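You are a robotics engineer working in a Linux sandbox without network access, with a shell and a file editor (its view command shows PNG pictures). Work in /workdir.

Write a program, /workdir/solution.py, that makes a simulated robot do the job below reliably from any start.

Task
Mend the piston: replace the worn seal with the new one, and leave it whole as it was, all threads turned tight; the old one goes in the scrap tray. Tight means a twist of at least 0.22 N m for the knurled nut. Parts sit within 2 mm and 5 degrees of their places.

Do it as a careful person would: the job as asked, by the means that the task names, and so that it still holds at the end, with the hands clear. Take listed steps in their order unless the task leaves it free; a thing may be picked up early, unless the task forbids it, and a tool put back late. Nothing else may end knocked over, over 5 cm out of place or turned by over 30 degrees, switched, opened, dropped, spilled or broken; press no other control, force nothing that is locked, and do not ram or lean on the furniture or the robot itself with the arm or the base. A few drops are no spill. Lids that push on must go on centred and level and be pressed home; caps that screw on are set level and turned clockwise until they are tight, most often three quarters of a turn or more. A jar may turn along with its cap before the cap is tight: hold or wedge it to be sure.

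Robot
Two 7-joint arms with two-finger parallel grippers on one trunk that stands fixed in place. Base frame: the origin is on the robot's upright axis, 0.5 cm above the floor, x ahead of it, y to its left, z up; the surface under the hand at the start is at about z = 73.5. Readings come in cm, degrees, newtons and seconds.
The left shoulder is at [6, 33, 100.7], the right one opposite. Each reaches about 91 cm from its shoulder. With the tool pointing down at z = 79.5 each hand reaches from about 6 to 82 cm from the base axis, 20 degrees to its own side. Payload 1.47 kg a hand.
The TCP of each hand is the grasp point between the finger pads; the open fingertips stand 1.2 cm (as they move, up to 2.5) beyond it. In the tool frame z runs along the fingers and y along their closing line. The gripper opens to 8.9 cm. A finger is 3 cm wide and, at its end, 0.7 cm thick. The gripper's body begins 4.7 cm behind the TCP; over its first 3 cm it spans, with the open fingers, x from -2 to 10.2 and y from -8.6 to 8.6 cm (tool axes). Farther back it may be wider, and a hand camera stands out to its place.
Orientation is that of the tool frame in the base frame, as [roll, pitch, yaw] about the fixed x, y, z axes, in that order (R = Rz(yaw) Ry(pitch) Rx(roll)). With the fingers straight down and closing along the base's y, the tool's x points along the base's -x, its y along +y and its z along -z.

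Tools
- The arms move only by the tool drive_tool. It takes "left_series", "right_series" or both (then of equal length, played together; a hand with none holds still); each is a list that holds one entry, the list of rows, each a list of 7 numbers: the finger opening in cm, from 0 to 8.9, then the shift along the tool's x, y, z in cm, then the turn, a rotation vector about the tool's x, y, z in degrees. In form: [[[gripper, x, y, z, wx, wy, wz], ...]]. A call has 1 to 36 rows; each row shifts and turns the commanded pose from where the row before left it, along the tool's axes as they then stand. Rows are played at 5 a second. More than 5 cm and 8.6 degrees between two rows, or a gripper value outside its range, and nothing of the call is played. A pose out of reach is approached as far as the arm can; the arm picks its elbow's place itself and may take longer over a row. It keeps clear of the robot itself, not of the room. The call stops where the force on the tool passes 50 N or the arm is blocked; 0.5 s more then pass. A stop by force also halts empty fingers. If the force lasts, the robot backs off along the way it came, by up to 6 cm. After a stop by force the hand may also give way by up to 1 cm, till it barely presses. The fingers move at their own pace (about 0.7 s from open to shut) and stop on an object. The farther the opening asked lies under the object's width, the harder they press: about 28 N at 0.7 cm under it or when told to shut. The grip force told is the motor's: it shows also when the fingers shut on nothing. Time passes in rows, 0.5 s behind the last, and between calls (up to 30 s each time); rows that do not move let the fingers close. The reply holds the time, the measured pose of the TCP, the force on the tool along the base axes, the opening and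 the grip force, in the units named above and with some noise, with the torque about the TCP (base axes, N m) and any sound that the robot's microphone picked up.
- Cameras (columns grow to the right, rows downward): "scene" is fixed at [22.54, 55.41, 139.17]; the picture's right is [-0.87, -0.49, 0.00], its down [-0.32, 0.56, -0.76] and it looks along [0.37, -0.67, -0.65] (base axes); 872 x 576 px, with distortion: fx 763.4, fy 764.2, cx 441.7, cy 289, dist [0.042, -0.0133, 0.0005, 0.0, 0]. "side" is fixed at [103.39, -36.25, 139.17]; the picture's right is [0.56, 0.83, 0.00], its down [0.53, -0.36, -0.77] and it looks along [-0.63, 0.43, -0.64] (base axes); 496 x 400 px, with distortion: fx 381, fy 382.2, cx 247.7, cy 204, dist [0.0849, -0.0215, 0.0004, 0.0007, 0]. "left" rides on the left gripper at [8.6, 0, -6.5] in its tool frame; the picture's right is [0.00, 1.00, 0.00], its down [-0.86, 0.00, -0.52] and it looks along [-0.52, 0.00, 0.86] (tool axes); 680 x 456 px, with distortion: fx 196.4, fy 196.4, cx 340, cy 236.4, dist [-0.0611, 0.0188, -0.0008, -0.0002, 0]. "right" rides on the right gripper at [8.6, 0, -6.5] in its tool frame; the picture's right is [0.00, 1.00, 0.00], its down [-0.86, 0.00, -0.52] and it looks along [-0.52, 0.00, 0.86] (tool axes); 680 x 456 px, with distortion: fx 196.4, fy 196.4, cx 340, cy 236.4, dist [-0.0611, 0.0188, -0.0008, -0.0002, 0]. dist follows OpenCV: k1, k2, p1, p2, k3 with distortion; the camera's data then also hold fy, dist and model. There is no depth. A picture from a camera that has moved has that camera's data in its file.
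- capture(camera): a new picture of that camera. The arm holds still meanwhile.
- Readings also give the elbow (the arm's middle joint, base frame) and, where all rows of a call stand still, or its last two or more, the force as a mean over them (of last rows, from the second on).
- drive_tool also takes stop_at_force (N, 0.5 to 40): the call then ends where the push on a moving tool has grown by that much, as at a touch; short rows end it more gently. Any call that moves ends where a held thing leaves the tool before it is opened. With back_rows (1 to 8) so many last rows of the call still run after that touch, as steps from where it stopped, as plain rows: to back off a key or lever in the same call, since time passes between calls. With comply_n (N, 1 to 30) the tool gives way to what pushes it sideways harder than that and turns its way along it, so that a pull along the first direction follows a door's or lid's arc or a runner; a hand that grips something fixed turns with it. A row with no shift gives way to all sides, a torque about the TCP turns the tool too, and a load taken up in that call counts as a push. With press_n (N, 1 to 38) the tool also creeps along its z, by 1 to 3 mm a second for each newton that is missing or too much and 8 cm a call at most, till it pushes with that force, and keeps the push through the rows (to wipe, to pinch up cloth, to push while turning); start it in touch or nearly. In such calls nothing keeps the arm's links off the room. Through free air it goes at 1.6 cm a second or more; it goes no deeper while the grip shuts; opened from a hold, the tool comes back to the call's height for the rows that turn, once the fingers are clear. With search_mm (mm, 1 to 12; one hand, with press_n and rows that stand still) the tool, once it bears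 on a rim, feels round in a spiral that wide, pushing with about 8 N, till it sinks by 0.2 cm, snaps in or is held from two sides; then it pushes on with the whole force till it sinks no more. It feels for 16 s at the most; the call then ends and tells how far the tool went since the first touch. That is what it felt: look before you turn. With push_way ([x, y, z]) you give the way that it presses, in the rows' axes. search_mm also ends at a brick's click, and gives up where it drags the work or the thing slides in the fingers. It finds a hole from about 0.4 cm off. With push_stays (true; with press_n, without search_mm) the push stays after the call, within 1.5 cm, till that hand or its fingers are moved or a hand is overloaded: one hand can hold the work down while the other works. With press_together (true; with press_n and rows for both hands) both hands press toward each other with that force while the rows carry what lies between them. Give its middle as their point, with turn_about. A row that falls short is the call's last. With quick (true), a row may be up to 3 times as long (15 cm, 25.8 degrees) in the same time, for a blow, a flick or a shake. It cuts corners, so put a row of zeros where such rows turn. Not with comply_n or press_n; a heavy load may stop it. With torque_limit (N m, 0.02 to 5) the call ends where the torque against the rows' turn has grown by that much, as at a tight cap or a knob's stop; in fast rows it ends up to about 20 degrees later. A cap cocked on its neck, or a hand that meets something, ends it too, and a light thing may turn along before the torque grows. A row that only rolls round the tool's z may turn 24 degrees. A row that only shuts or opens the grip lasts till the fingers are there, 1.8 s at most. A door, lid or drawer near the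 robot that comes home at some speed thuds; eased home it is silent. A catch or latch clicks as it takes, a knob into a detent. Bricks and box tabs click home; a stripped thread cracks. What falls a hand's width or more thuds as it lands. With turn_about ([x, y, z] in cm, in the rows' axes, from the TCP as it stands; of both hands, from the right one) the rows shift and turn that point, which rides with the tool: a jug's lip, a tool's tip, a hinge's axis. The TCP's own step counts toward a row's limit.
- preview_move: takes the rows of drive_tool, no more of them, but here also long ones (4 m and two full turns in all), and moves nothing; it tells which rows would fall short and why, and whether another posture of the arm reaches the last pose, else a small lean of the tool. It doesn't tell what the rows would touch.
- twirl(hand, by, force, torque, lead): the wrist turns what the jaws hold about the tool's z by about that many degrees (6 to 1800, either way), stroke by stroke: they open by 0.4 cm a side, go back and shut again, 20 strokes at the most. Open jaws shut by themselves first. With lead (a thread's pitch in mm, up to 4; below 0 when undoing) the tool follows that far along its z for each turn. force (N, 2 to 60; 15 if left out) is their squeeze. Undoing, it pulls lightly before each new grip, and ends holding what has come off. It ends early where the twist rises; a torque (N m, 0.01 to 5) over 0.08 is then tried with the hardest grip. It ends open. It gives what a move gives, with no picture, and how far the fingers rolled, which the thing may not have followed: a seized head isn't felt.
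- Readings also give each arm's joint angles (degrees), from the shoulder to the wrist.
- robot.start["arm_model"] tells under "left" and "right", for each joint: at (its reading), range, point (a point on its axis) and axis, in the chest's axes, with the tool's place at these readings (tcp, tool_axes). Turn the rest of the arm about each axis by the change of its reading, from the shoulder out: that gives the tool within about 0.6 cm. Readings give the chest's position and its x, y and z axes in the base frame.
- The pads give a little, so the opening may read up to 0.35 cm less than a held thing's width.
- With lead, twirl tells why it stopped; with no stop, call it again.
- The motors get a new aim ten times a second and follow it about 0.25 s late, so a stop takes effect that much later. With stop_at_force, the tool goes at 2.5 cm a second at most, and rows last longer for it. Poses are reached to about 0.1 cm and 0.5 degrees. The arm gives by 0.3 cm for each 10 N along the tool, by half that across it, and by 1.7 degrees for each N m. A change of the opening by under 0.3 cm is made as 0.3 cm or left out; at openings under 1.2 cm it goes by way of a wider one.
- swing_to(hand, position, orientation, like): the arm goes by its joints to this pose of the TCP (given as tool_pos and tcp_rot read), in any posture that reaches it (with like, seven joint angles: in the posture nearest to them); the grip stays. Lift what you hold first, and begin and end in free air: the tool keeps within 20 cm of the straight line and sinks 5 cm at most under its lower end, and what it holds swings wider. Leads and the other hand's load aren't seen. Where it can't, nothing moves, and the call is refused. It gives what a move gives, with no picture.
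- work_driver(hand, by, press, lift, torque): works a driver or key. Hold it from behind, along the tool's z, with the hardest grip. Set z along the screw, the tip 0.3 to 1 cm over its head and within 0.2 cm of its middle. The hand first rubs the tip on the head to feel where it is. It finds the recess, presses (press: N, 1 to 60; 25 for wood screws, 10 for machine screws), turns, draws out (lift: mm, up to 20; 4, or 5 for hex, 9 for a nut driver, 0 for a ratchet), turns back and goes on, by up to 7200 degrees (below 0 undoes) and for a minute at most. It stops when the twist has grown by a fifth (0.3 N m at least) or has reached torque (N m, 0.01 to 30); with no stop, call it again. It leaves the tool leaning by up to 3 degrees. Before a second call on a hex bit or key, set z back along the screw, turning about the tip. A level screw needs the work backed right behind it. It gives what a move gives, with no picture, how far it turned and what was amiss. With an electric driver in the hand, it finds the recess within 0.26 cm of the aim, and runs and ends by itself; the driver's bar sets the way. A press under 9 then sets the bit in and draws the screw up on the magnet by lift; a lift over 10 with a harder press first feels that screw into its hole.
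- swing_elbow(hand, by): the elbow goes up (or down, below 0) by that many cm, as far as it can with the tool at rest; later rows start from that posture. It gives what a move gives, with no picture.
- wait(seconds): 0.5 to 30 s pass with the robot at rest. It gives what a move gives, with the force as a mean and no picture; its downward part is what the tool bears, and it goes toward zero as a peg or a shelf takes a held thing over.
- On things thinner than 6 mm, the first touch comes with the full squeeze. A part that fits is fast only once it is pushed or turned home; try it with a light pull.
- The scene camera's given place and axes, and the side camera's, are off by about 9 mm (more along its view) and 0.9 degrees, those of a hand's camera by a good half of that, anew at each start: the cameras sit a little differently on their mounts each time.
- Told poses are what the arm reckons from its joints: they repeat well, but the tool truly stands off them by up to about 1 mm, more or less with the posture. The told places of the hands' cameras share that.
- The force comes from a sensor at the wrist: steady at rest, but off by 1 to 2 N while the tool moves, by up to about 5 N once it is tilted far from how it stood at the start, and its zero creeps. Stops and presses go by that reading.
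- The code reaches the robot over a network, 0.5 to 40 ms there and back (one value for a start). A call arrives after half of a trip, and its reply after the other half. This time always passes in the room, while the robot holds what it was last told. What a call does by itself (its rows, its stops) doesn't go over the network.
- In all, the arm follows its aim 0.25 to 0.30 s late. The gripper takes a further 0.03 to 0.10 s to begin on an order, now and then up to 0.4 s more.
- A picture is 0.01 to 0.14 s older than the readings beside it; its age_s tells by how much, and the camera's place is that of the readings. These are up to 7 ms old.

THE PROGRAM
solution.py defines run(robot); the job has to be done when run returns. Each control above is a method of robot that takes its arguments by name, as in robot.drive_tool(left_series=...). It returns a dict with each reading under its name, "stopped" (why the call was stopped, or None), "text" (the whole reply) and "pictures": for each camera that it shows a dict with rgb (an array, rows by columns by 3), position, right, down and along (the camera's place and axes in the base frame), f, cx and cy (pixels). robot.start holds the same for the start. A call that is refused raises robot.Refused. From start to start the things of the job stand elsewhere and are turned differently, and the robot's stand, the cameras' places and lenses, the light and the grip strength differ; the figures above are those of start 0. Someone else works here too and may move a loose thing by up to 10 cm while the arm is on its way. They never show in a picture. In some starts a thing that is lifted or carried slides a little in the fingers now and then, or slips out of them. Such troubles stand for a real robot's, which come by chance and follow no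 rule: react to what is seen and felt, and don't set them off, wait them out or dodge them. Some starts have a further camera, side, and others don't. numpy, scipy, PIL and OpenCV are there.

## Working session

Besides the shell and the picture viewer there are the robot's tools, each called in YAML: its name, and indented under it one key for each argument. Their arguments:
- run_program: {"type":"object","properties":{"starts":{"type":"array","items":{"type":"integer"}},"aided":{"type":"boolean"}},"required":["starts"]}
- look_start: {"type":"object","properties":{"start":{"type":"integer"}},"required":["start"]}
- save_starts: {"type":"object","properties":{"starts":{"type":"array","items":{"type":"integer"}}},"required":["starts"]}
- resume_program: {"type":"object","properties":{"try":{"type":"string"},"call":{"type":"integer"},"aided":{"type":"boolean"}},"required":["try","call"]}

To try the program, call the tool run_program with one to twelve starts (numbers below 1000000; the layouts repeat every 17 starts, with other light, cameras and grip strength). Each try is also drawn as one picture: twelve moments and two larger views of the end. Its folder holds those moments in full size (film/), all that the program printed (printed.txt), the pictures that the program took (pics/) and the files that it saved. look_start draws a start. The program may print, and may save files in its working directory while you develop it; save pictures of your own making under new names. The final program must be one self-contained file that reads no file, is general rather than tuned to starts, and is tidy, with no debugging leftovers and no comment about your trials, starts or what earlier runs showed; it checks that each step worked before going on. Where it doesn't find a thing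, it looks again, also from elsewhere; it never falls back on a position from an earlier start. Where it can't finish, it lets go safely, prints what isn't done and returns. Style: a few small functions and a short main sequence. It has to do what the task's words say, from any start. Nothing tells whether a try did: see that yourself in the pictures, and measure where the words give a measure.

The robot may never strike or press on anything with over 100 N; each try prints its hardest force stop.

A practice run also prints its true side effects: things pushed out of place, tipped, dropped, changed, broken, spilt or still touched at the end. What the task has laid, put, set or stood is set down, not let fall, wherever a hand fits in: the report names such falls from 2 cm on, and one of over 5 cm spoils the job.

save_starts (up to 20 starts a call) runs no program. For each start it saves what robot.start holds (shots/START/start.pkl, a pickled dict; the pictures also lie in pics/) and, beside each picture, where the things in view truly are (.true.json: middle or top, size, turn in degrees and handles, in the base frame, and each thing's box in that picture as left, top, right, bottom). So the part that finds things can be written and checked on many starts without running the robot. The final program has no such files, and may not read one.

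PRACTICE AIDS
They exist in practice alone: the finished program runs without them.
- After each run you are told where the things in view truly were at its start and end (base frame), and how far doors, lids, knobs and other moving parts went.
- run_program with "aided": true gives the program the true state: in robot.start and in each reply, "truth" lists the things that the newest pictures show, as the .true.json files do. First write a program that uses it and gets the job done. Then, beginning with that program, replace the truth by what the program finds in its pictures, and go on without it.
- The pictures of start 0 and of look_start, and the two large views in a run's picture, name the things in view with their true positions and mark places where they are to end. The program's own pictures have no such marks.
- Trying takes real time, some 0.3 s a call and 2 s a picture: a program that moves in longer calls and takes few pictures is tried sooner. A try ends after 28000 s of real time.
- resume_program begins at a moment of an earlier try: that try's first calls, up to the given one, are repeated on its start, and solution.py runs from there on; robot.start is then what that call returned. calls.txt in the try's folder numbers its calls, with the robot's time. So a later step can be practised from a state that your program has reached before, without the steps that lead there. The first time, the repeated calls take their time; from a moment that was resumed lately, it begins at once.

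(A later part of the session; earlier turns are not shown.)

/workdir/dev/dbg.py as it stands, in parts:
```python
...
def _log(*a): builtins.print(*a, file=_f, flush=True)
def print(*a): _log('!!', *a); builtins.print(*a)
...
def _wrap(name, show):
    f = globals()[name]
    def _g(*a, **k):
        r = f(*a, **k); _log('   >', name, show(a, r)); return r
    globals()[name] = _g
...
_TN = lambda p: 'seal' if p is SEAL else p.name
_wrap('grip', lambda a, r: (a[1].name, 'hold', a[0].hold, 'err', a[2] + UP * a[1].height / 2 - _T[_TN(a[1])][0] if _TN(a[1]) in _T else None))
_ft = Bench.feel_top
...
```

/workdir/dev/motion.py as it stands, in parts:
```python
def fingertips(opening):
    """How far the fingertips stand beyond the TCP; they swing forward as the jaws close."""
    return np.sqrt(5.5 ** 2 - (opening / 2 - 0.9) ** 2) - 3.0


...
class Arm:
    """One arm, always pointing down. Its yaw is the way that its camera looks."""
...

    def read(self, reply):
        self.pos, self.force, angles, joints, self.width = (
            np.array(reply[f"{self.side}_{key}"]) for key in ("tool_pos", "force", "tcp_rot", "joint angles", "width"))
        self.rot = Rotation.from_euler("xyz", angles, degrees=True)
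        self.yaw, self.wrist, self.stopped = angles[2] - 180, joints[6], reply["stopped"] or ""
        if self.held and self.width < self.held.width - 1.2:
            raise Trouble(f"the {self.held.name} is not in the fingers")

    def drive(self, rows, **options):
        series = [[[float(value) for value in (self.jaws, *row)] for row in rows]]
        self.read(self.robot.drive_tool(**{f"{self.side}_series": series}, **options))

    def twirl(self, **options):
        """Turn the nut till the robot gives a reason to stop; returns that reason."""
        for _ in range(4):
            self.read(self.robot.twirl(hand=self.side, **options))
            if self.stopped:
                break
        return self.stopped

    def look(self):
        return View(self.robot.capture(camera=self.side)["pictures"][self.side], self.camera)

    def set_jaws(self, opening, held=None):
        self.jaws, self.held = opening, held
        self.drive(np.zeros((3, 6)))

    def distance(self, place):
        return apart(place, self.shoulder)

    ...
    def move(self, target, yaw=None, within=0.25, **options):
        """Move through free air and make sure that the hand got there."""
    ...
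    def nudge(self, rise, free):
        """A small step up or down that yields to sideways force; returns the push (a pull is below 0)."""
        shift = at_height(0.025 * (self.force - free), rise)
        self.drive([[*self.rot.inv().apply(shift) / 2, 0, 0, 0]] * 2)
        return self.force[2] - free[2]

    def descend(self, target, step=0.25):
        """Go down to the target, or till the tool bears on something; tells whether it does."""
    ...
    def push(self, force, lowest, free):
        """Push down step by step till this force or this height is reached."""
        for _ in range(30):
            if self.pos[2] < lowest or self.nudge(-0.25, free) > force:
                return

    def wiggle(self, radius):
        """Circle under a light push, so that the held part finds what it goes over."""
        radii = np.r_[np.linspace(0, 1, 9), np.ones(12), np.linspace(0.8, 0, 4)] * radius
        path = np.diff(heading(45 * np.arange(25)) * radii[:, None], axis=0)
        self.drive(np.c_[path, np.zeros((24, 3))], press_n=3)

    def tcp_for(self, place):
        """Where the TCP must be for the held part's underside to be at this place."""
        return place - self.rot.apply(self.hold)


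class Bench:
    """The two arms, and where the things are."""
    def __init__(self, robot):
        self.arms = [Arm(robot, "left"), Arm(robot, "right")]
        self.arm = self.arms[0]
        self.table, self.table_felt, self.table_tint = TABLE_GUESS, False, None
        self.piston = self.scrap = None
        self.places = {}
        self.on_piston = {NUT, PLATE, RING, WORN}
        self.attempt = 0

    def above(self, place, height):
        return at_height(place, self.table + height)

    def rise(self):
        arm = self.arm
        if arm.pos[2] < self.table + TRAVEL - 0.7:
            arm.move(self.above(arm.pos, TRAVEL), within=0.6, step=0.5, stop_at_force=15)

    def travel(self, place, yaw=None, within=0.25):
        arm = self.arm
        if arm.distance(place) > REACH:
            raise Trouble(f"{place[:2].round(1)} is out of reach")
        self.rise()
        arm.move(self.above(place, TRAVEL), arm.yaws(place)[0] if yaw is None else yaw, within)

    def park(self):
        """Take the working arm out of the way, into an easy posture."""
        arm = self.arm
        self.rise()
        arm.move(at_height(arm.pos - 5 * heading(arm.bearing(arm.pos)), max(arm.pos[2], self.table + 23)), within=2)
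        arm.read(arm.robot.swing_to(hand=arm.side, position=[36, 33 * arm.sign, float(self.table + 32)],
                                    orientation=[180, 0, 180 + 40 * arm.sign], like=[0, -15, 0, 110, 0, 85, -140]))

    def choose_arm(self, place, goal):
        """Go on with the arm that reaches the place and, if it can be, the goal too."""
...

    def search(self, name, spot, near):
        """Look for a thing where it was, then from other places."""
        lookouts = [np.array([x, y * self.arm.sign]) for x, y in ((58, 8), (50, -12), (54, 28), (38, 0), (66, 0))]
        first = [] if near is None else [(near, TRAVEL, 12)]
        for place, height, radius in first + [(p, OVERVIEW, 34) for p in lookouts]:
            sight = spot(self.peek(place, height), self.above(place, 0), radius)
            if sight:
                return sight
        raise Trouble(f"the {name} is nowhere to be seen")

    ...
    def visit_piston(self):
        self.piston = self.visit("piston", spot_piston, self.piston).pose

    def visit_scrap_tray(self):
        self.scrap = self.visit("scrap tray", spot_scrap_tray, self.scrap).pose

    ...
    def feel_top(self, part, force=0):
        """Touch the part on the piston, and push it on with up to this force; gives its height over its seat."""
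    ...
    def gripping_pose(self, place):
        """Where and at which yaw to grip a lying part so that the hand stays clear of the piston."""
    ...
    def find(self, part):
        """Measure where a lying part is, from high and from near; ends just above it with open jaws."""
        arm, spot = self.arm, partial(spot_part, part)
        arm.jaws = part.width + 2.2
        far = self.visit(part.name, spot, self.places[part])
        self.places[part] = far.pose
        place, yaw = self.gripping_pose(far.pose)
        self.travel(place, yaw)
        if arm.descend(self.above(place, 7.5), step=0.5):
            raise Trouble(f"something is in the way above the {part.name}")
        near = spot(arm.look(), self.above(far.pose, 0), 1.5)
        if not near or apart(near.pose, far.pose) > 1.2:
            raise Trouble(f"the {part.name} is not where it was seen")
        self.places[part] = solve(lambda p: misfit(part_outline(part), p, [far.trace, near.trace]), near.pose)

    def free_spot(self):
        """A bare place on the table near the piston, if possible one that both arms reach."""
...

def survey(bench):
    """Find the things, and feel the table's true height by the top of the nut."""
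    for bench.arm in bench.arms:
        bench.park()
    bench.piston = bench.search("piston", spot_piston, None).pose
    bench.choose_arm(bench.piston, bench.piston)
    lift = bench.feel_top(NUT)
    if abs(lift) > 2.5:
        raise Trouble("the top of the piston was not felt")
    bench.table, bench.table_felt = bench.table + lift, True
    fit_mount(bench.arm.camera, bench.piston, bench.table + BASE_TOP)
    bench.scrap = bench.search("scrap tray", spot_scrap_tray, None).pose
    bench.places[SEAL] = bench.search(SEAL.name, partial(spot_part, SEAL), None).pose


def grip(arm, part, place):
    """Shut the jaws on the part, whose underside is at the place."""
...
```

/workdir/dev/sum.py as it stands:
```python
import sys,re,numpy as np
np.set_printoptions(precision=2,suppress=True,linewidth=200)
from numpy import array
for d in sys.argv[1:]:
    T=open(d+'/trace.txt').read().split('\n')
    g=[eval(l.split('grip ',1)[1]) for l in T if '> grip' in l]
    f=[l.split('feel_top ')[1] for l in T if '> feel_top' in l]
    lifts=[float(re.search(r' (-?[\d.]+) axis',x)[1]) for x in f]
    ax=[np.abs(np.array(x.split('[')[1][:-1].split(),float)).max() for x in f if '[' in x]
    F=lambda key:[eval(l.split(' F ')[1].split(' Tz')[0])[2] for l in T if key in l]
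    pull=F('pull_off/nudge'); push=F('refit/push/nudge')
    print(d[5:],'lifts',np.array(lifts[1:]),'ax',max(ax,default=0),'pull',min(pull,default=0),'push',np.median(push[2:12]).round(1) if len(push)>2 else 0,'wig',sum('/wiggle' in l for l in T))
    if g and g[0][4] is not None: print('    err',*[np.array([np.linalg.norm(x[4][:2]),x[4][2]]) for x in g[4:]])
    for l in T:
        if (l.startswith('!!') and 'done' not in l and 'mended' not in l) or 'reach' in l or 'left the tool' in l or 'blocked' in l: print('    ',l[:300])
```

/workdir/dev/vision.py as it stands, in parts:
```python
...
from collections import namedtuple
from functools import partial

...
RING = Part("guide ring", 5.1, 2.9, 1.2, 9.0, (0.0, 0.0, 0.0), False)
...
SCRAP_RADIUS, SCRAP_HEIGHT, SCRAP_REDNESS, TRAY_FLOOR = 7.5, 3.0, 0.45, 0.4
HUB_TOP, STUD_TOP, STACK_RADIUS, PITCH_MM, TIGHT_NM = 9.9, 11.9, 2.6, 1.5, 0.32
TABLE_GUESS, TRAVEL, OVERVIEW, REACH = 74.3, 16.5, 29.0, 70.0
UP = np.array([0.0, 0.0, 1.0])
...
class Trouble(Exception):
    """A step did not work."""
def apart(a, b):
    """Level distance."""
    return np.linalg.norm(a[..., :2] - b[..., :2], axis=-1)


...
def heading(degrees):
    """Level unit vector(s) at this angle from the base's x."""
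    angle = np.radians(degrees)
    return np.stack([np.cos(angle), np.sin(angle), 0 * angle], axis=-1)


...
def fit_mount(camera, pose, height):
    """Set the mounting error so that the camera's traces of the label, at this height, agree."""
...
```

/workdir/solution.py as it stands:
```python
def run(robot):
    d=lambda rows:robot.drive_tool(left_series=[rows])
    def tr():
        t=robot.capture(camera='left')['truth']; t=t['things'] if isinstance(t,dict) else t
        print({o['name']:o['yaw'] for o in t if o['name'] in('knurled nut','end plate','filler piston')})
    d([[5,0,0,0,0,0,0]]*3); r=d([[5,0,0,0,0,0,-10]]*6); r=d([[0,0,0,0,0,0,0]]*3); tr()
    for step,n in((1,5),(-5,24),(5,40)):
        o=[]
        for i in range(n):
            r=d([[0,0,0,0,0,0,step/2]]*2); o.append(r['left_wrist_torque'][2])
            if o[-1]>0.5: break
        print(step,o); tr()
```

```bash
cd /workdir && python3 - <<'E'
s=open('dev/motion.py').read()
i=s.index("def survey(bench)")
s=s[:i]+'''def survey(bench, part):
    """Find the things, and feel the table's true height by the top of this part on the piston."""
    for bench.arm in bench.arms:
        bench.park()
    bench.piston = bench.search("piston", spot_piston).pose
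    bench.choose_arm(bench.piston, bench.piston)
    lift = bench.feel_top(part)
    if abs(lift) > 2.5:
        raise Trouble("the top of the piston was not felt")
    bench.table, bench.table_felt = bench.table + lift, True
    fit_mount(bench.arm.camera, bench.piston, bench.table + BASE_TOP)
    bench.scrap = bench.search("scrap tray", spot_scrap_tray).pose
    bench.places[SEAL] = bench.search(SEAL.name, partial(spot_part, SEAL)).pose


def take_off(bench, part):
    """Grip the part on the piston and work it loose, if it is felt there."""
    arm = bench.arm
    lift = bench.feel_top(part)
    arm.move(arm.pos + UP, within=0.6)
    place = bench.above(bench.piston, part.seat + lift)
    if lift < -0.5:
        bench.places.setdefault(part, place)
        return
    bench.places[part] = place
    arm.set_jaws(part.width + 2.2)
    arm.grip(part, place, place)
    if part is NUT:
        loose = "off its thread" in arm.twirl(by=-1800, force=40, lead=-PITCH_MM)
    else:
        loose = part in (PLATE, RING) or arm.pull(arm.tcp_for(bench.above(place, HUB_TOP - 1))[2])
    if not loose:
        arm.set_jaws(part.width + 1.4)
        raise Trouble(f"the {part.name} does not come off")


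def take(bench, part, goal):
    """Lift the part from the piston or from wherever it lies, by an arm that suits the goal."""
    if part in bench.on_piston:
        bench.choose_arm(bench.piston, goal)
        take_off(bench, part)
    if not bench.arm.held:
        bench.choose_arm(bench.places[part], goal)
        place = bench.find(part)
        bench.arm.grip(part, place, bench.gripping_pose(place)[0])
    bench.on_piston.discard(part)
    bench.rise()


def set_down(bench, place):
    """Lower the held part till it rests at the place, and let go."""
    arm, part = bench.arm, bench.arm.held
    bench.travel(*bench.gripping_pose(place))
    rest = arm.tcp_for(place)
    if arm.descend(rest + 1.8 * UP, step=0.5) or not arm.descend(rest - UP):
        raise Trouble(f"the {part.name} does not come to rest where it should")
    bench.places[part] = place
    arm.set_jaws(part.width + 1.0)
    bench.rise()


def put_aside(bench, part):
    bench.choose_arm(bench.piston, bench.piston)
    spot = bench.free_spot()
    take(bench, part, spot)
    set_down(bench, spot)


def lies_in_scrap_tray(bench, part):
    bench.visit_scrap_tray()
    bench.places[part] = bench.search(part.name, partial(spot_part, part), bench.scrap).pose
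    return apart(bench.places[part], bench.scrap) < 5


def scrap(bench, part):
    """Lay the part in the scrap tray, handing it over by way of the table if the tray is too far."""
    if bench.attempt > 2 and part not in bench.on_piston and lies_in_scrap_tray(bench, part):
        return
    take(bench, part, bench.scrap)
    if bench.arm.distance(bench.scrap) > REACH:
        set_down(bench, bench.free_spot())
        take(bench, part, bench.scrap)
    bench.visit_scrap_tray()
    set_down(bench, bench.scrap)
    if not lies_in_scrap_tray(bench, part):
        raise Trouble(f"the {part.name} is not in the scrap tray")


def slip_on(bench, part):
    """Lower the held part over the hub or the stud as far as it goes."""
    arm = bench.arm
    bench.visit_piston()
    rim = arm.tcp_for(bench.above(bench.piston, STUD_TOP if part in (NUT, PLATE) else HUB_TOP))
    home = arm.tcp_for(bench.above(bench.piston, part.seat))
    bench.travel(home)
    free = arm.force
    if not (arm.descend(rim + UP, step=0.5) or arm.descend(home - 0.6 * UP)):
        raise Trouble(f"the {part.name} does not meet the piston")
    first_touch = arm.pos[2]
    if first_touch > home[2] + 0.25:
        arm.wiggle(0.25 + 0.04 * bench.attempt)
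        arm.push(23 if part is SEAL else 2, home[2] - 0.4, free)
    if part in (RING, PLATE) and arm.pos[2] > max(rim[2] - 0.2, first_touch - 0.5):
        raise Trouble(f"the {part.name} does not go on")


def tighten(arm):
    """Run the held nut down its thread, and turn on till the wrist reads the twist that is aimed at."""
    arm.twirl(by=1800, force=30, lead=PITCH_MM, torque=TWIST_NEEDED + 0.04)
    arm.set_jaws(NUT.width + 1.8)
    arm.drive([[0, 0, 0, 0, 0, -15]] * 3)
    arm.set_jaws(0, held=NUT)
    twists = [0, 0]
    while len(twists) < 14 and np.mean(twists[-2:]) < TWIST_AIM:
        arm.drive([[0, 0, 0, 0, 0, 1.25]] * 2)
        twists.append(arm.torque[2])
    return np.mean(twists[-2:]) > TWIST_NEEDED


def refit(bench, part):
    """Put the part on the piston, and make sure that it is home."""
    take(bench, part, bench.piston)
    askew = bench.places[part][2] > bench.table + TRAY_FLOOR + 0.35 or abs(bench.arm.hold[0]) > 0.3
    if askew or bench.arm.distance(bench.piston) > REACH:
        set_down(bench, bench.free_spot())
        take(bench, part, bench.piston)
    slip_on(bench, part)
    bench.on_piston.add(part)
    tight = part is not NUT or tighten(bench.arm)
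    bench.arm.set_jaws(part.width + 1.4)
    bench.rise()
    if abs(bench.feel_top(part, force={SEAL: 36, NUT: 0}.get(part, 8))) > 0.25 or not tight:
        raise Trouble(f"the {part.name} is not home")


def empty_hand(bench):
    """Set down what is still held, or else note where it was lost; then draw back."""
    arm, part = bench.arm, bench.arm.held
    if arm.lost():
        if apart(arm.pos, bench.piston) < 12:
            bench.on_piston.add(part)
        bench.places[part] = arm.pos
        arm.set_jaws(part.width + 1.4)
    elif part:
        bench.on_piston.discard(part)
        set_down(bench, bench.free_spot())
    bench.rise()


def insist(bench, step, part):
    """Do a step, afresh after any trouble; tells whether it worked."""
    for bench.attempt in range(7):
        try:
            empty_hand(bench)
            step(bench, part)
            return True
        except bench.troubles as trouble:
            print(f"Trouble: {trouble}.")
    return False


def withdraw(bench):
    """Let go of anything still held, once it rests on something, and take the hand away."""
    arm = bench.arm
    with suppress(*bench.troubles):
        empty_hand(bench)
    with suppress(*bench.troubles):
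        if arm.held:
            arm.held = None
            arm.descend(bench.above(arm.pos, 2), step=0.5)
            arm.set_jaws(7)
        bench.park()


def run(robot):
    bench = Bench(robot)
    steps = [(survey, NUT), (put_aside, NUT), (put_aside, PLATE), (put_aside, RING), (scrap, WORN),
             (refit, SEAL), (refit, RING), (refit, PLATE), (refit, NUT)]
    while steps and insist(bench, *steps[0]):
        steps.pop(0)
    withdraw(bench)
    left = ", ".join(f"{step.__name__.replace('_', ' ')} the {part.name}" for step, part in steps)
    print(f"Not done: {left}." if steps else "The piston is mended.")
'''
i=s.index("    def read(self"); j=s.index("    def drive(")
s=s[:i]+'''    def read(self, reply):
        keys = "tool_pos", "tcp_rot", "force", "wrist_torque", "width", "joint angles"
        self.pos, angles, self.force, self.torque, self.width, joints = (
            np.array(reply[f"{self.side}_{key}"]) for key in keys)
        self.rot = Rotation.from_euler("xyz", angles, degrees=True)
        self.yaw, self.wrist, self.stopped = angles[2] - 180, joints[6], reply["stopped"] or ""
        if self.lost():
            raise Trouble(f"the {self.held.name} is not in the fingers")

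    def lost(self):
        return self.held is not None and self.width < self.held.width - 1.2

'''+s[j:]
s=s.replace('''    def wiggle(self''','''    def pull(self, clear):
        """Pull up step by step, never hard enough to lift the piston; tells whether the load came free."""
        free = self.force
        for _ in range(30):
            pull = -self.nudge(0.25, free)
            if pull > PULL_LIMIT or (pull < 2 and self.pos[2] > clear):
                break
        return pull < 2

    def wiggle(self''')
s=s.replace('''    def tcp_for(''','''    def grip(self, part, place, aim):
        """Lower the open jaws at the aim and shut them on the part, whose underside is at the place."""
        target = aim + UP * (0.2 + fingertips(part.width))
        if self.descend(target, step=0.5) and self.pos[2] > target[2] + 0.4:
            raise Trouble(f"the fingers do not get round the {part.name}")
        self.hold = self.rot.inv().apply(place - self.pos) * [1, 0, 1]
        self.set_jaws(part.width - 1.7, held=part)
        if self.width > part.width + 0.5:
            self.set_jaws(part.width + 2.2)
            raise Trouble(f"the jaws met something wider than the {part.name}")

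    def tcp_for(''')
s=s.replace("def search(self, name, spot, near):","def search(self, name, spot, near=None):")
s=s.replace("[far.trace, near.trace]), near.pose)\n","[far.trace, near.trace]), near.pose)\n        return self.places[part]\n")
s=s.replace("        self.attempt = 0\n","        self.attempt, self.troubles = 0, (Trouble, robot.Refused)\n")
open('dev/motion.py','w').write(s)
s=open('dev/vision.py').read()
s=s.replace("from functools","from contextlib import suppress\nfrom functools")
s=s.replace("HUB_TOP, STUD_TOP, STACK_RADIUS, PITCH_MM, TIGHT_NM = 9.9, 11.9, 2.6, 1.5, 0.32\n","HUB_TOP, STUD_TOP, STACK_RADIUS, PITCH_MM = 9.9, 11.9, 2.6, 1.5\nTWIST_NEEDED, TWIST_AIM, PULL_LIMIT = 0.28, 0.37, 21.5\n")
open('dev/vision.py','w').write(s)
s=open('dev/dbg.py').read()
i=s.index("_wrap('grip'"); j=s.index("_ft = ")
s=s[:i]+'''_gr = Arm.grip
def _grip(s, part, place, aim):
    _gr(s, part, place, aim); _log('   > grip', (part.name, 'hold', s.hold, 'err', place + UP * part.height / 2 - _T[_TN(part)][0] if _TN(part) in _T else None))
Arm.grip = _grip
_wrap('match_part', lambda a, r: (a[1].name, round(float(r[0]), 2)))
_wrap('match_piston', lambda a, r: round(float(r[0]), 2))
'''+s[j:]
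open('dev/dbg.py','w').write(s)
E
sed -i "s/pull_off\/nudge/pull\/nudge/; s/refit\/push\/nudge/slip_on\/push\/nudge/" dev/sum.py
cat > dev/inj.py <<'E'


# ---- fault injection: the test itself opens the fingers somewhere on the way ----
_done = set()
def _hook(spy, name, k, where):
    b = _B[0]; a = b.arm
    if not hasattr(_hook, 'rng'):
        _hook.rng = np.random.default_rng(int(abs(spy.start['left_tool_pos'][0] * 1000 + spy.start['right_tool_pos'][1] * 100)))
        _hook.plan = {(p.name, str(_hook.rng.choice(['put_aside', 'refit']))) for p in (NUT, PLATE, RING)} | {(WORN.name, 'scrap'), (SEAL.name, 'refit')}
    if not a.held or name != 'drive_tool' or not ('set_down/travel/move' in where or 'peek/move' in where): return
    key = (a.held.name, where.split('/')[0])
    if key in _done or key not in _hook.plan: return
    _done.add(key); rng = _hook.rng
    ang = {'scrap': 90, 'put_aside': 180, 'refit': 180}[key[1]] + 90 * (a.held is SEAL) + rng.uniform(-40, 40)
    r = rng.choice(_RADII) * rng.uniform(.8, 1.2)
    _log('!! INJECT', key, round(r, 1), round(ang))
    p = b.piston[:3] + r * heading(ang)
    if a.distance(p) > REACH: return
    b.travel(p)
    part, j = a.held, a.jaws
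    a.set_jaws(part.width + 1.2); a.drive(np.zeros((6, 6))); v = a.look(); _log('!! fell to', _T[_TN(part)], round(apart(np.array(_T[_TN(part)][0]), b.piston), 1))
    a.set_jaws(j, held=part)
E
(cat dev/vision.py dev/motion.py dev/dbg.py dev/inj.py; echo "_RADII=[0.1,0.3,1,2.5,4.5,6,8]") > solution.py
```

```text
(no output)
```

run_program:
  starts: [17,20,23,25]
  aided: true

```text
start 17: the program ran to its end; ended at 587 s after 221 calls; force stops 0; side effects: wj old seal was dropped, not set down; picture: runs/015_start17/film.png
truly, at the start (base frame, cm): filler piston middle [55.8, 4.9, 79.4], turned -83.0 degrees; seal middle [58.2, -18.9, 74.5], turned -94.0 degrees; guide ring middle [55.8, 4.9, 83.1], turned -83.0 degrees; end plate middle [55.8, 4.9, 84.2], turned -83.0 degrees; knurled nut middle [55.8, 4.9, 85.6], turned -83.0 degrees; worn seal middle [55.8, 4.9, 81.9], turned -83.0 degrees; scrap tray top [54.3, 19.8, 73.9], turned -83.0 degrees; service tray middle [58.2, -18.9, 74.1], turned -94.0 degrees; scrap tray middle [54.3, 19.8, 75.0], turned -83.0 degrees
truly, at the end (base frame, cm): filler piston middle [55.8, 4.9, 79.4], turned -83.0 degrees; seal middle [58.2, -18.9, 74.5], turned -94.0 degrees; guide ring middle [41.7, 13.2, 74.1], turned -83.0 degrees; end plate middle [44.3, -2.3, 74.0], turned -87.0 degrees; knurled nut middle [42.3, 4.7, 74.4], turned -83.0 degrees; worn seal middle [54.7, 11.8, 76.7], turned -75.0 degrees; scrap tray top [54.3, 19.8, 73.9], turned -83.0 degrees; scrap tray middle [54.3, 19.8, 75.0], turned -83.0 degrees; service tray middle [58.2, -18.9, 74.1], turned -94.0 degrees
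Trouble: the end plate is not in the fingers.
Trouble: the worn seal is not in the fingers.
Trouble: the worn seal is not where it was seen.
Trouble: the worn seal is not where it was seen.
Trouble: the worn seal is not where it was seen.
Trouble: the worn seal is not where it was seen.
Trouble: the worn seal is not where it was seen.
Trouble: the worn seal is not where it was seen.
Not done: scrap the worn seal, refit the new seal, refit the guide ring, refit the end plate, refit the knurled nut.

start 20: the program ran to its end; ended at 633 s after 245 calls; force stops 0; side effects: wj old seal was dropped, not set down; picture: runs/015_start20/film.png
truly, at the start (base frame, cm): filler piston middle [59.8, 2.2, 80.9], turned -84.0 degrees; seal middle [54.6, -23.5, 76.0], turned -73.0 degrees; guide ring middle [59.8, 2.2, 84.6], turned -84.0 degrees; end plate middle [59.8, 2.2, 85.7], turned -84.0 degrees; knurled nut middle [59.8, 2.2, 87.1], turned -84.0 degrees; worn seal middle [59.8, 2.2, 83.4], turned -84.0 degrees; scrap tray top [61.0, 21.0, 75.4], turned -88.0 degrees; service tray middle [54.6, -23.5, 75.6], turned -73.0 degrees; scrap tray middle [61.0, 21.0, 76.5], turned -88.0 degrees
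truly, at the end (base frame, cm): filler piston middle [59.8, 2.2, 80.9], turned -84.0 degrees; seal middle [54.6, -23.5, 76.0], turned -73.0 degrees; guide ring middle [50.4, 12.8, 75.6], turned -87.0 degrees; end plate middle [47.6, -6.6, 75.5], turned -84.0 degrees; knurled nut middle [46.3, 2.0, 75.9], turned -78.0 degrees; worn seal middle [60.2, 10.9, 76.5], turned 72.0 degrees; scrap tray top [61.0, 21.0, 75.4], turned -88.0 degrees; service tray middle [54.6, -23.5, 75.6], turned -73.0 degrees; scrap tray middle [61.0, 21.0, 76.5], turned -88.0 degrees
Trouble: the guide ring is not in the fingers.
Trouble: the fingers do not get round the guide ring.
Trouble: the worn seal is not in the fingers.
Trouble: the fingers do not get round the worn seal.
Trouble: the fingers do not get round the worn seal.
Trouble: the worn seal is not where it was seen.
Trouble: the fingers do not get round the worn seal.
Trouble: the worn seal is not where it was seen.
Trouble: the worn seal is not where it was seen.
Not done: scrap the worn seal, refit the new seal, refit the guide ring, refit the end plate, refit the knurled nut.

start 23: the program ran to its end; ended at 320 s after 136 calls; force stops 0; side effects: none; picture: runs/015_start23/film.png
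truly, at the start (base frame, cm): filler piston middle [60.6, 0.6, 80.6], turned -88.0 degrees; seal middle [44.8, -21.6, 75.7], turned -93.0 degrees; guide ring middle [60.6, 0.6, 84.3], turned -88.0 degrees; end plate middle [60.6, 0.6, 85.4], turned -88.0 degrees; knurled nut middle [60.6, 0.6, 86.8], turned -88.0 degrees; worn seal middle [60.6, 0.6, 83.1], turned -88.0 degrees; scrap tray top [56.7, 20.5, 75.1], turned -131.0 degrees; scrap tray middle [56.7, 20.5, 76.2], turned -131.0 degrees; service tray middle [44.8, -21.6, 75.3], turned -93.0 degrees
truly, at the end (base frame, cm): filler piston middle [60.6, 0.6, 80.6], turned -88.0 degrees; seal middle [44.8, -21.6, 75.7], turned -93.0 degrees; guide ring middle [60.6, 0.6, 84.3], turned -88.0 degrees; end plate middle [60.7, 0.7, 85.4], turned -87.0 degrees; knurled nut middle [56.4, 1.2, 77.4], turned -143.0 degrees; worn seal middle [60.6, 0.6, 83.1], turned -88.0 degrees; scrap tray top [56.7, 20.5, 75.1], turned -131.0 degrees; service tray middle [44.8, -21.6, 75.3], turned -93.0 degrees; scrap tray middle [56.7, 20.5, 76.2], turned -131.0 degrees
Trouble: the knurled nut is not in the fingers.
Trouble: the knurled nut is not where it was seen.
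Trouble: the knurled nut is not where it was seen.
Trouble: the knurled nut is not where it was seen.
Trouble: the knurled nut is not where it was seen.
Trouble: the knurled nut is not where it was seen.
Trouble: the knurled nut is not where it was seen.
Not done: put aside the knurled nut, put aside the end plate, put aside the guide ring, scrap the worn seal, refit the new seal, refit the guide ring, refit the end plate, refit the knurled nut.

start 25: the program ran to its end; ended at 596 s after 278 calls; force stops 0; side effects: none; picture: runs/015_start25/film.png
truly, at the start (base frame, cm): filler piston middle [55.8, 5.9, 80.4], turned -81.0 degrees; seal middle [58.9, -21.7, 75.4], turned -94.0 degrees; guide ring middle [55.8, 5.9, 84.0], turned -81.0 degrees; end plate middle [55.8, 5.9, 85.1], turned -81.0 degrees; knurled nut middle [55.8, 5.9, 86.5], turned -81.0 degrees; worn seal middle [55.8, 5.9, 82.8], turned -81.0 degrees; scrap tray top [56.0, 23.9, 74.8], turned -71.0 degrees; scrap tray middle [56.0, 23.9, 75.9], turned -71.0 degrees; service tray middle [58.9, -21.7, 75.0], turned -94.0 degrees
truly, at the end (base frame, cm): 
Trouble: the knurled nut is not in the fingers.
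Trouble: the end plate is not in the fingers.
Trouble: the guide ring is not in the fingers.
Trouble: the worn seal is not in the fingers.
Trouble: the new seal is not in the fingers.
Trouble: [68.3 -0. ] is out of reach.
Trouble: [68.4 -0. ] is out of reach.
Trouble: [68.4 -0. ] is out of reach.
Trouble: [68.3  0. ] is out of reach.
Trouble: [68.3  0. ] is out of reach.
Trouble: [68.4  0. ] is out of reach.
Not done: refit the new seal, refit the guide ring, refit the end plate, refit the knurled nut.
```

```bash
cd /workdir && wc -l dev/*.py && cat dev/vision.py
```

```text
   46 dev/base.py
   59 dev/dbg.py
   18 dev/e1.py
   30 dev/e2.py
   37 dev/e3.py
   37 dev/e4.py
   47 dev/e5.py
  114 dev/e6.py
  124 dev/e7.py
   20 dev/geo.py
   36 dev/geo2.py
   22 dev/inj.py
   11 dev/ld.py
    8 dev/log.py
   15 dev/mont.py
  486 dev/motion.py
   15 dev/slide.py
   15 dev/sum.py
   38 dev/t1.py
   15 dev/t2.py
   14 dev/t3.py
   19 dev/top.py
  246 dev/vision.py
 1472 total
"""Replace the worn seal of the filler piston. Units: cm, degrees, newtons."""
from collections import namedtuple
from contextlib import suppress
from functools import partial

import cv2
import numpy as np
from scipy.ndimage import gaussian_filter1d
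from scipy.optimize import least_squares
from scipy.spatial.transform import Rotation

# seat: height of the underside above the table when the part is on the piston.
# tint: log(R/G), log(B/G) and log(G)/2 of the top face, relative to white.
# dark_wall: the side wall looks like the top face, so it belongs to the outline.
Part = namedtuple("Part", "name width bore height seat tint dark_wall")
NUT = Part("knurled nut", 3.2, 0.0, 1.8, 11.2, (0.0, 0.0, -0.83), True)
PLATE = Part("end plate", 4.8, 1.15, 1.0, 10.2, (0.0, 0.0, -0.23), False)
RING = Part("guide ring", 5.1, 2.9, 1.2, 9.0, (0.0, 0.0, 0.0), False)
WORN = Part("worn seal", 5.2, 2.9, 1.2, 7.8, (0.23, -0.3, -0.48), False)
SEAL = Part("new seal", 5.2, 2.9, 1.2, 7.8, (-0.62, 0.62, -0.4), True)

BASE_HALF, BASE_TOP, BASE_TINT = 6.5, 2.0, (-0.23, 0.36, -0.46)
LABEL_HALF, LABEL_OFFSET = np.array([1.3, 5.5]), 4.6
SCRAP_RADIUS, SCRAP_HEIGHT, SCRAP_REDNESS, TRAY_FLOOR = 7.5, 3.0, 0.45, 0.4
HUB_TOP, STUD_TOP, STACK_RADIUS, PITCH_MM = 9.9, 11.9, 2.6, 1.5
TWIST_NEEDED, TWIST_AIM, PULL_LIMIT = 0.28, 0.37, 21.5
TABLE_GUESS, TRAVEL, OVERVIEW, REACH = 74.3, 16.5, 29.0, 70.0
UP = np.array([0.0, 0.0, 1.0])

Sight = namedtuple("Sight", "pose trace agreement")


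class Trouble(Exception):
    """A step did not work."""


def apart(a, b):
    """Level distance."""
    return np.linalg.norm(a[..., :2] - b[..., :2], axis=-1)


def at_height(place, z):
    return np.array([place[0], place[1], z])


def heading(degrees):
    """Level unit vector(s) at this angle from the base's x."""
    angle = np.radians(degrees)
    return np.stack([np.cos(angle), np.sin(angle), 0 * angle], axis=-1)


class Camera:
    """What is learnt about a hand camera: its mounting error and its white."""

    def __init__(self):
        self.mount = np.zeros(6)
        self.white = np.full(3, 180.0)
        self.traces = []


class View:
    """One picture of a hand camera."""

    def __init__(self, picture, camera):
        self.picture, self.camera = picture, camera
        self.axes = np.array([picture[k] for k in ("right", "down", "along")])
        rows = len(picture["rgb"]) * 2 // 3  # the last third shows the gripper
        self.rgb = cv2.GaussianBlur(picture["rgb"][:rows].astype("f4"), (0, 0), 0.7)

    def project(self, points):
        p, mount = self.picture, self.camera.mount
        turn = Rotation.from_rotvec(mount[3:], degrees=True).as_matrix()
        local = ((points - p["position"]) @ self.axes.T - mount[:3]) @ turn
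        x, y = (local[..., i] / np.maximum(local[..., 2], 1) for i in (0, 1))
        k1, k2, p1, p2, k3 = p["dist"]
        r = x * x + y * y
        gain = 1 + r * (k1 + r * (k2 + r * k3))
        u = p["cx"] + p["f"] * (x * gain + 2 * p1 * x * y + p2 * (r + 2 * x * x))
        v = p["cy"] + p["fy"] * (y * gain + p1 * (r + 2 * y * y) + 2 * p2 * x * y)
        return np.stack([u, v], axis=-1).clip(-999, 1999)

    def colours(self, points):
        """Colours at a 2-D array of points, relative to white; black outside the picture."""
        rgb = cv2.remap(self.rgb, self.project(points).astype("f4"), None, cv2.INTER_CUBIC)
        return np.maximum(rgb, 4) / self.camera.white

    def plan(self, centre, radius, step):
        """A level grid of points round the centre, and the tint seen at each."""
        points = centre + np.mgrid[-radius:radius:step, -radius:radius:step, :1].T[0]
        r, g, b = np.log(self.colours(points)).transpose(2, 0, 1)
        return points, np.dstack([r - g, b - g, g / 2])


def likeness(tints, tint, spread=0.3):
    return np.exp(-((tints - tint) ** 2).sum(-1) / (2 * spread ** 2))


def mean_under(image, kernel):
    """The image's mean under the kernel, for every place of the kernel."""
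    return cv2.filter2D(image, -1, kernel / np.abs(kernel).sum(), borderType=cv2.BORDER_CONSTANT)


def offsets(radius, step):
    """A kernel's grid, as complex numbers x + iy."""
    line = np.arange(-int(radius / step), int(radius / step) + 1) * step
    return line + 1j * line[:, None]


def peak(points, scores):
    return scores.max(), points.reshape(-1, 3)[scores.argmax()]


def match_piston(view, centre, radius):
    """Best score and rough pose (middle of the base's top, bearing of the label)."""
    points, tints = view.plan(centre, radius + 9, 0.25)
    blue = likeness(tints, BASE_TINT)
    white = likeness(tints, 0) - blue
    found = []
    for bearing in range(0, 360, 5):
        grid = offsets(11, 0.25) * np.exp(-1j * np.radians(bearing))
        square = np.maximum(abs(grid.real), abs(grid.imag))
        label = (abs(grid.real - LABEL_OFFSET) < LABEL_HALF[0]) & (abs(grid.imag) < LABEL_HALF[1])
        base = mean_under(blue, (square < BASE_HALF) & (abs(grid) > 3) & ~label)
        around = mean_under(blue, abs(square - BASE_HALF - 1) < 0.6)
        score, place = peak(points, (base - around).clip(0) * mean_under(white, label))
        found.append((score, np.append(place, bearing)))
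    return max(found, key=lambda f: f[0])


def match_part(view, part, centre, radius):
    """Best score and rough place (middle of the underside) of a part lying at the centre's height."""
    lift = UP * part.height * (0.5 if part is NUT else 1)
    points, tints = view.plan(centre + lift, radius + 3, 0.125)
    dy, dx = np.gradient(tints, axis=(0, 1))
    edges = ((dx + 1j * dy) ** 2).sum(-1)
    edges /= abs(edges) + 0.02 ** 2
    grid = offsets(3, 0.125)
    rims = [(abs(abs(grid) - d / 2) < 0.2) * np.exp(2j * np.angle(grid)) for d in (part.width, part.bore) if d]
    roundness = np.min([mean_under(edges.real, r.real) + mean_under(edges.imag, r.imag) for r in rims], axis=0)
    face = (abs(grid) > part.bore / 2 + 0.2) & (abs(grid) < part.width / 2 - 0.2)
    return peak(points - lift, roundness * mean_under(likeness(tints, part.tint, 0.2), face))


def label_outline(pose, view):
    """Points on the label's edge and their outward normals."""
    long, short = np.linspace(-0.9, 0.9, 16), np.linspace(-0.7, 0.7, 8)
    rim = np.r_[np.c_[np.ones(16), long], np.c_[short, np.ones(8)]]
    rim = np.r_[rim, -rim]
    axes = heading(pose[3] + np.array([0, 90]))
    return pose[:3] + (rim * LABEL_HALF + [LABEL_OFFSET, 0]) @ axes, np.trunc(rim) @ axes


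def part_outline(part):
    """The function that gives the part's edge points and outward normals for a place and a view."""
    def outline(place, view):
        normals = heading(np.arange(0, 360, 7.5))
        top = place + UP * part.height
        points = top + normals * part.width / 2
        if part.dark_wall:
            points[((view.picture["position"] - points) * normals).sum(1) > 0, 2] = place[2]
        if part.bore:
            inner = normals[::int(part.width / part.bore)]
            return np.r_[points, top + inner * part.bore / 2], np.r_[normals, -inner]
        return points, normals
    return outline


def snap(view, outline, pose, reach):
    """A trace: for each point of the outline the pixel and the normal of the strongest edge near it."""
    points, normals = outline(pose, view)
    steps = np.arange(-reach - 0.1, reach + 0.11, 0.02)
    rays = points[:, None] + steps[:, None] * normals[:, None]
    slope = np.linalg.norm(gaussian_filter1d(view.colours(rays), 3, axis=1, order=1), axis=2)
    edge = rays[np.arange(len(rays)), slope[:, 5:-5].argmax(1) + 5]
    pixels = view.project(edge)
    along = view.project(edge + 0.01 * np.cross(UP, normals)) - pixels
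    return view, pixels, along[:, ::-1] * [1, -1] / (np.linalg.norm(along, axis=1)[:, None] + 1e-9)


def misfit(outline, pose, traces):
    """Distances in pixels from the outline to the traced edges, less the even spread that blur gives."""
    gaps = np.concatenate([((view.project(outline(pose, view)[0]) - pixels) * normals).sum(1)
                           for view, pixels, normals in traces])
    return gaps - gaps.clip(-0.8, 0.8).mean() * 0.8


def solve(errors, start):
    return least_squares(errors, start, loss="cauchy", f_scale=0.4, max_nfev=30).x


def follow(view, outline, pose, slack):
    """Refine a rough pose on one view: the pose, its trace, and the share of edge points that agree."""
    height = pose[2]
    for reach in (slack, 0.3, 0.25):
        trace = snap(view, outline, pose, reach)
        pose = solve(lambda p: np.append(misfit(outline, p, [trace]), 0.5 * (p[2] - height)), pose)
    return Sight(pose, trace, np.mean(abs(misfit(outline, pose, [trace])) < 0.7))


def fit_mount(camera, pose, height):
    """Set the mounting error so that the camera's traces of the label, at this height, agree."""
    def errors(values):
        camera.mount = values[3:]
        gaps = misfit(label_outline, np.insert(values[:3], 2, height), camera.traces)
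        return np.append(gaps, 0.2 * camera.mount)

    rough = least_squares(errors, np.append(pose[[0, 1, 3]], camera.mount), loss="soft_l1").x
    return np.mean(abs(errors(solve(errors, rough))) < 0.7)


def spot_piston(view, centre, radius):
    """The piston as seen in this view near a point of the table, or None."""
    score, pose = match_piston(view, centre + UP * BASE_TOP, radius)
    if score > 0.15:
        sight = follow(view, label_outline, pose, 0.45)
        if sight.agreement > 0.7 and abs(sight.pose[2] - pose[2]) < 4:
            return sight


def spot_part(part, view, centre, radius):
    """The part as seen lying near a point of the table (or on a tray or the base there), or None."""
    matches = [match_part(view, part, centre + UP * floor, radius) for floor in (0.2, 1.1, BASE_TOP)]
    score, place = max(matches, key=lambda m: m[0])
    if score > 0.65:
        sight = follow(view, part_outline(part), place, (part.width - part.bore) / 4)
        if sight.agreement > 0.3 and abs(sight.pose[2] - place[2]) < 4:
            return sight


def spot_scrap_tray(view, centre, radius):
    """The middle of the scrap tray's floor as seen near a point of the table, or None."""
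    lift = UP * SCRAP_HEIGHT * 0.8
    points, tints = view.plan(centre + lift, radius + SCRAP_RADIUS, 0.25)
    disc = abs(offsets(SCRAP_RADIUS, 0.25)) < SCRAP_RADIUS
    red = (tints[..., 0] > SCRAP_REDNESS).astype(float)
    score, place = peak(points - lift + UP * TRAY_FLOOR, mean_under(red, disc))
    if score > 0.5:
        return Sight(place, None, score)


def bare_table(view, centre, tint):
    """Points of the table round the centre, and the radius of bare table round each."""
    points, tints = view.plan(centre, 32, 0.25)
    bare = (abs(cv2.GaussianBlur(tints, (0, 0), 1) - tint) < (0.13, 0.16, 0.4)).all(-1)
    bare[[0, -1]] = bare[:, [0, -1]] = False
    return points, 0.25 * cv2.distanceTransform(bare.astype("u1"), cv2.DIST_L2, 5)
```

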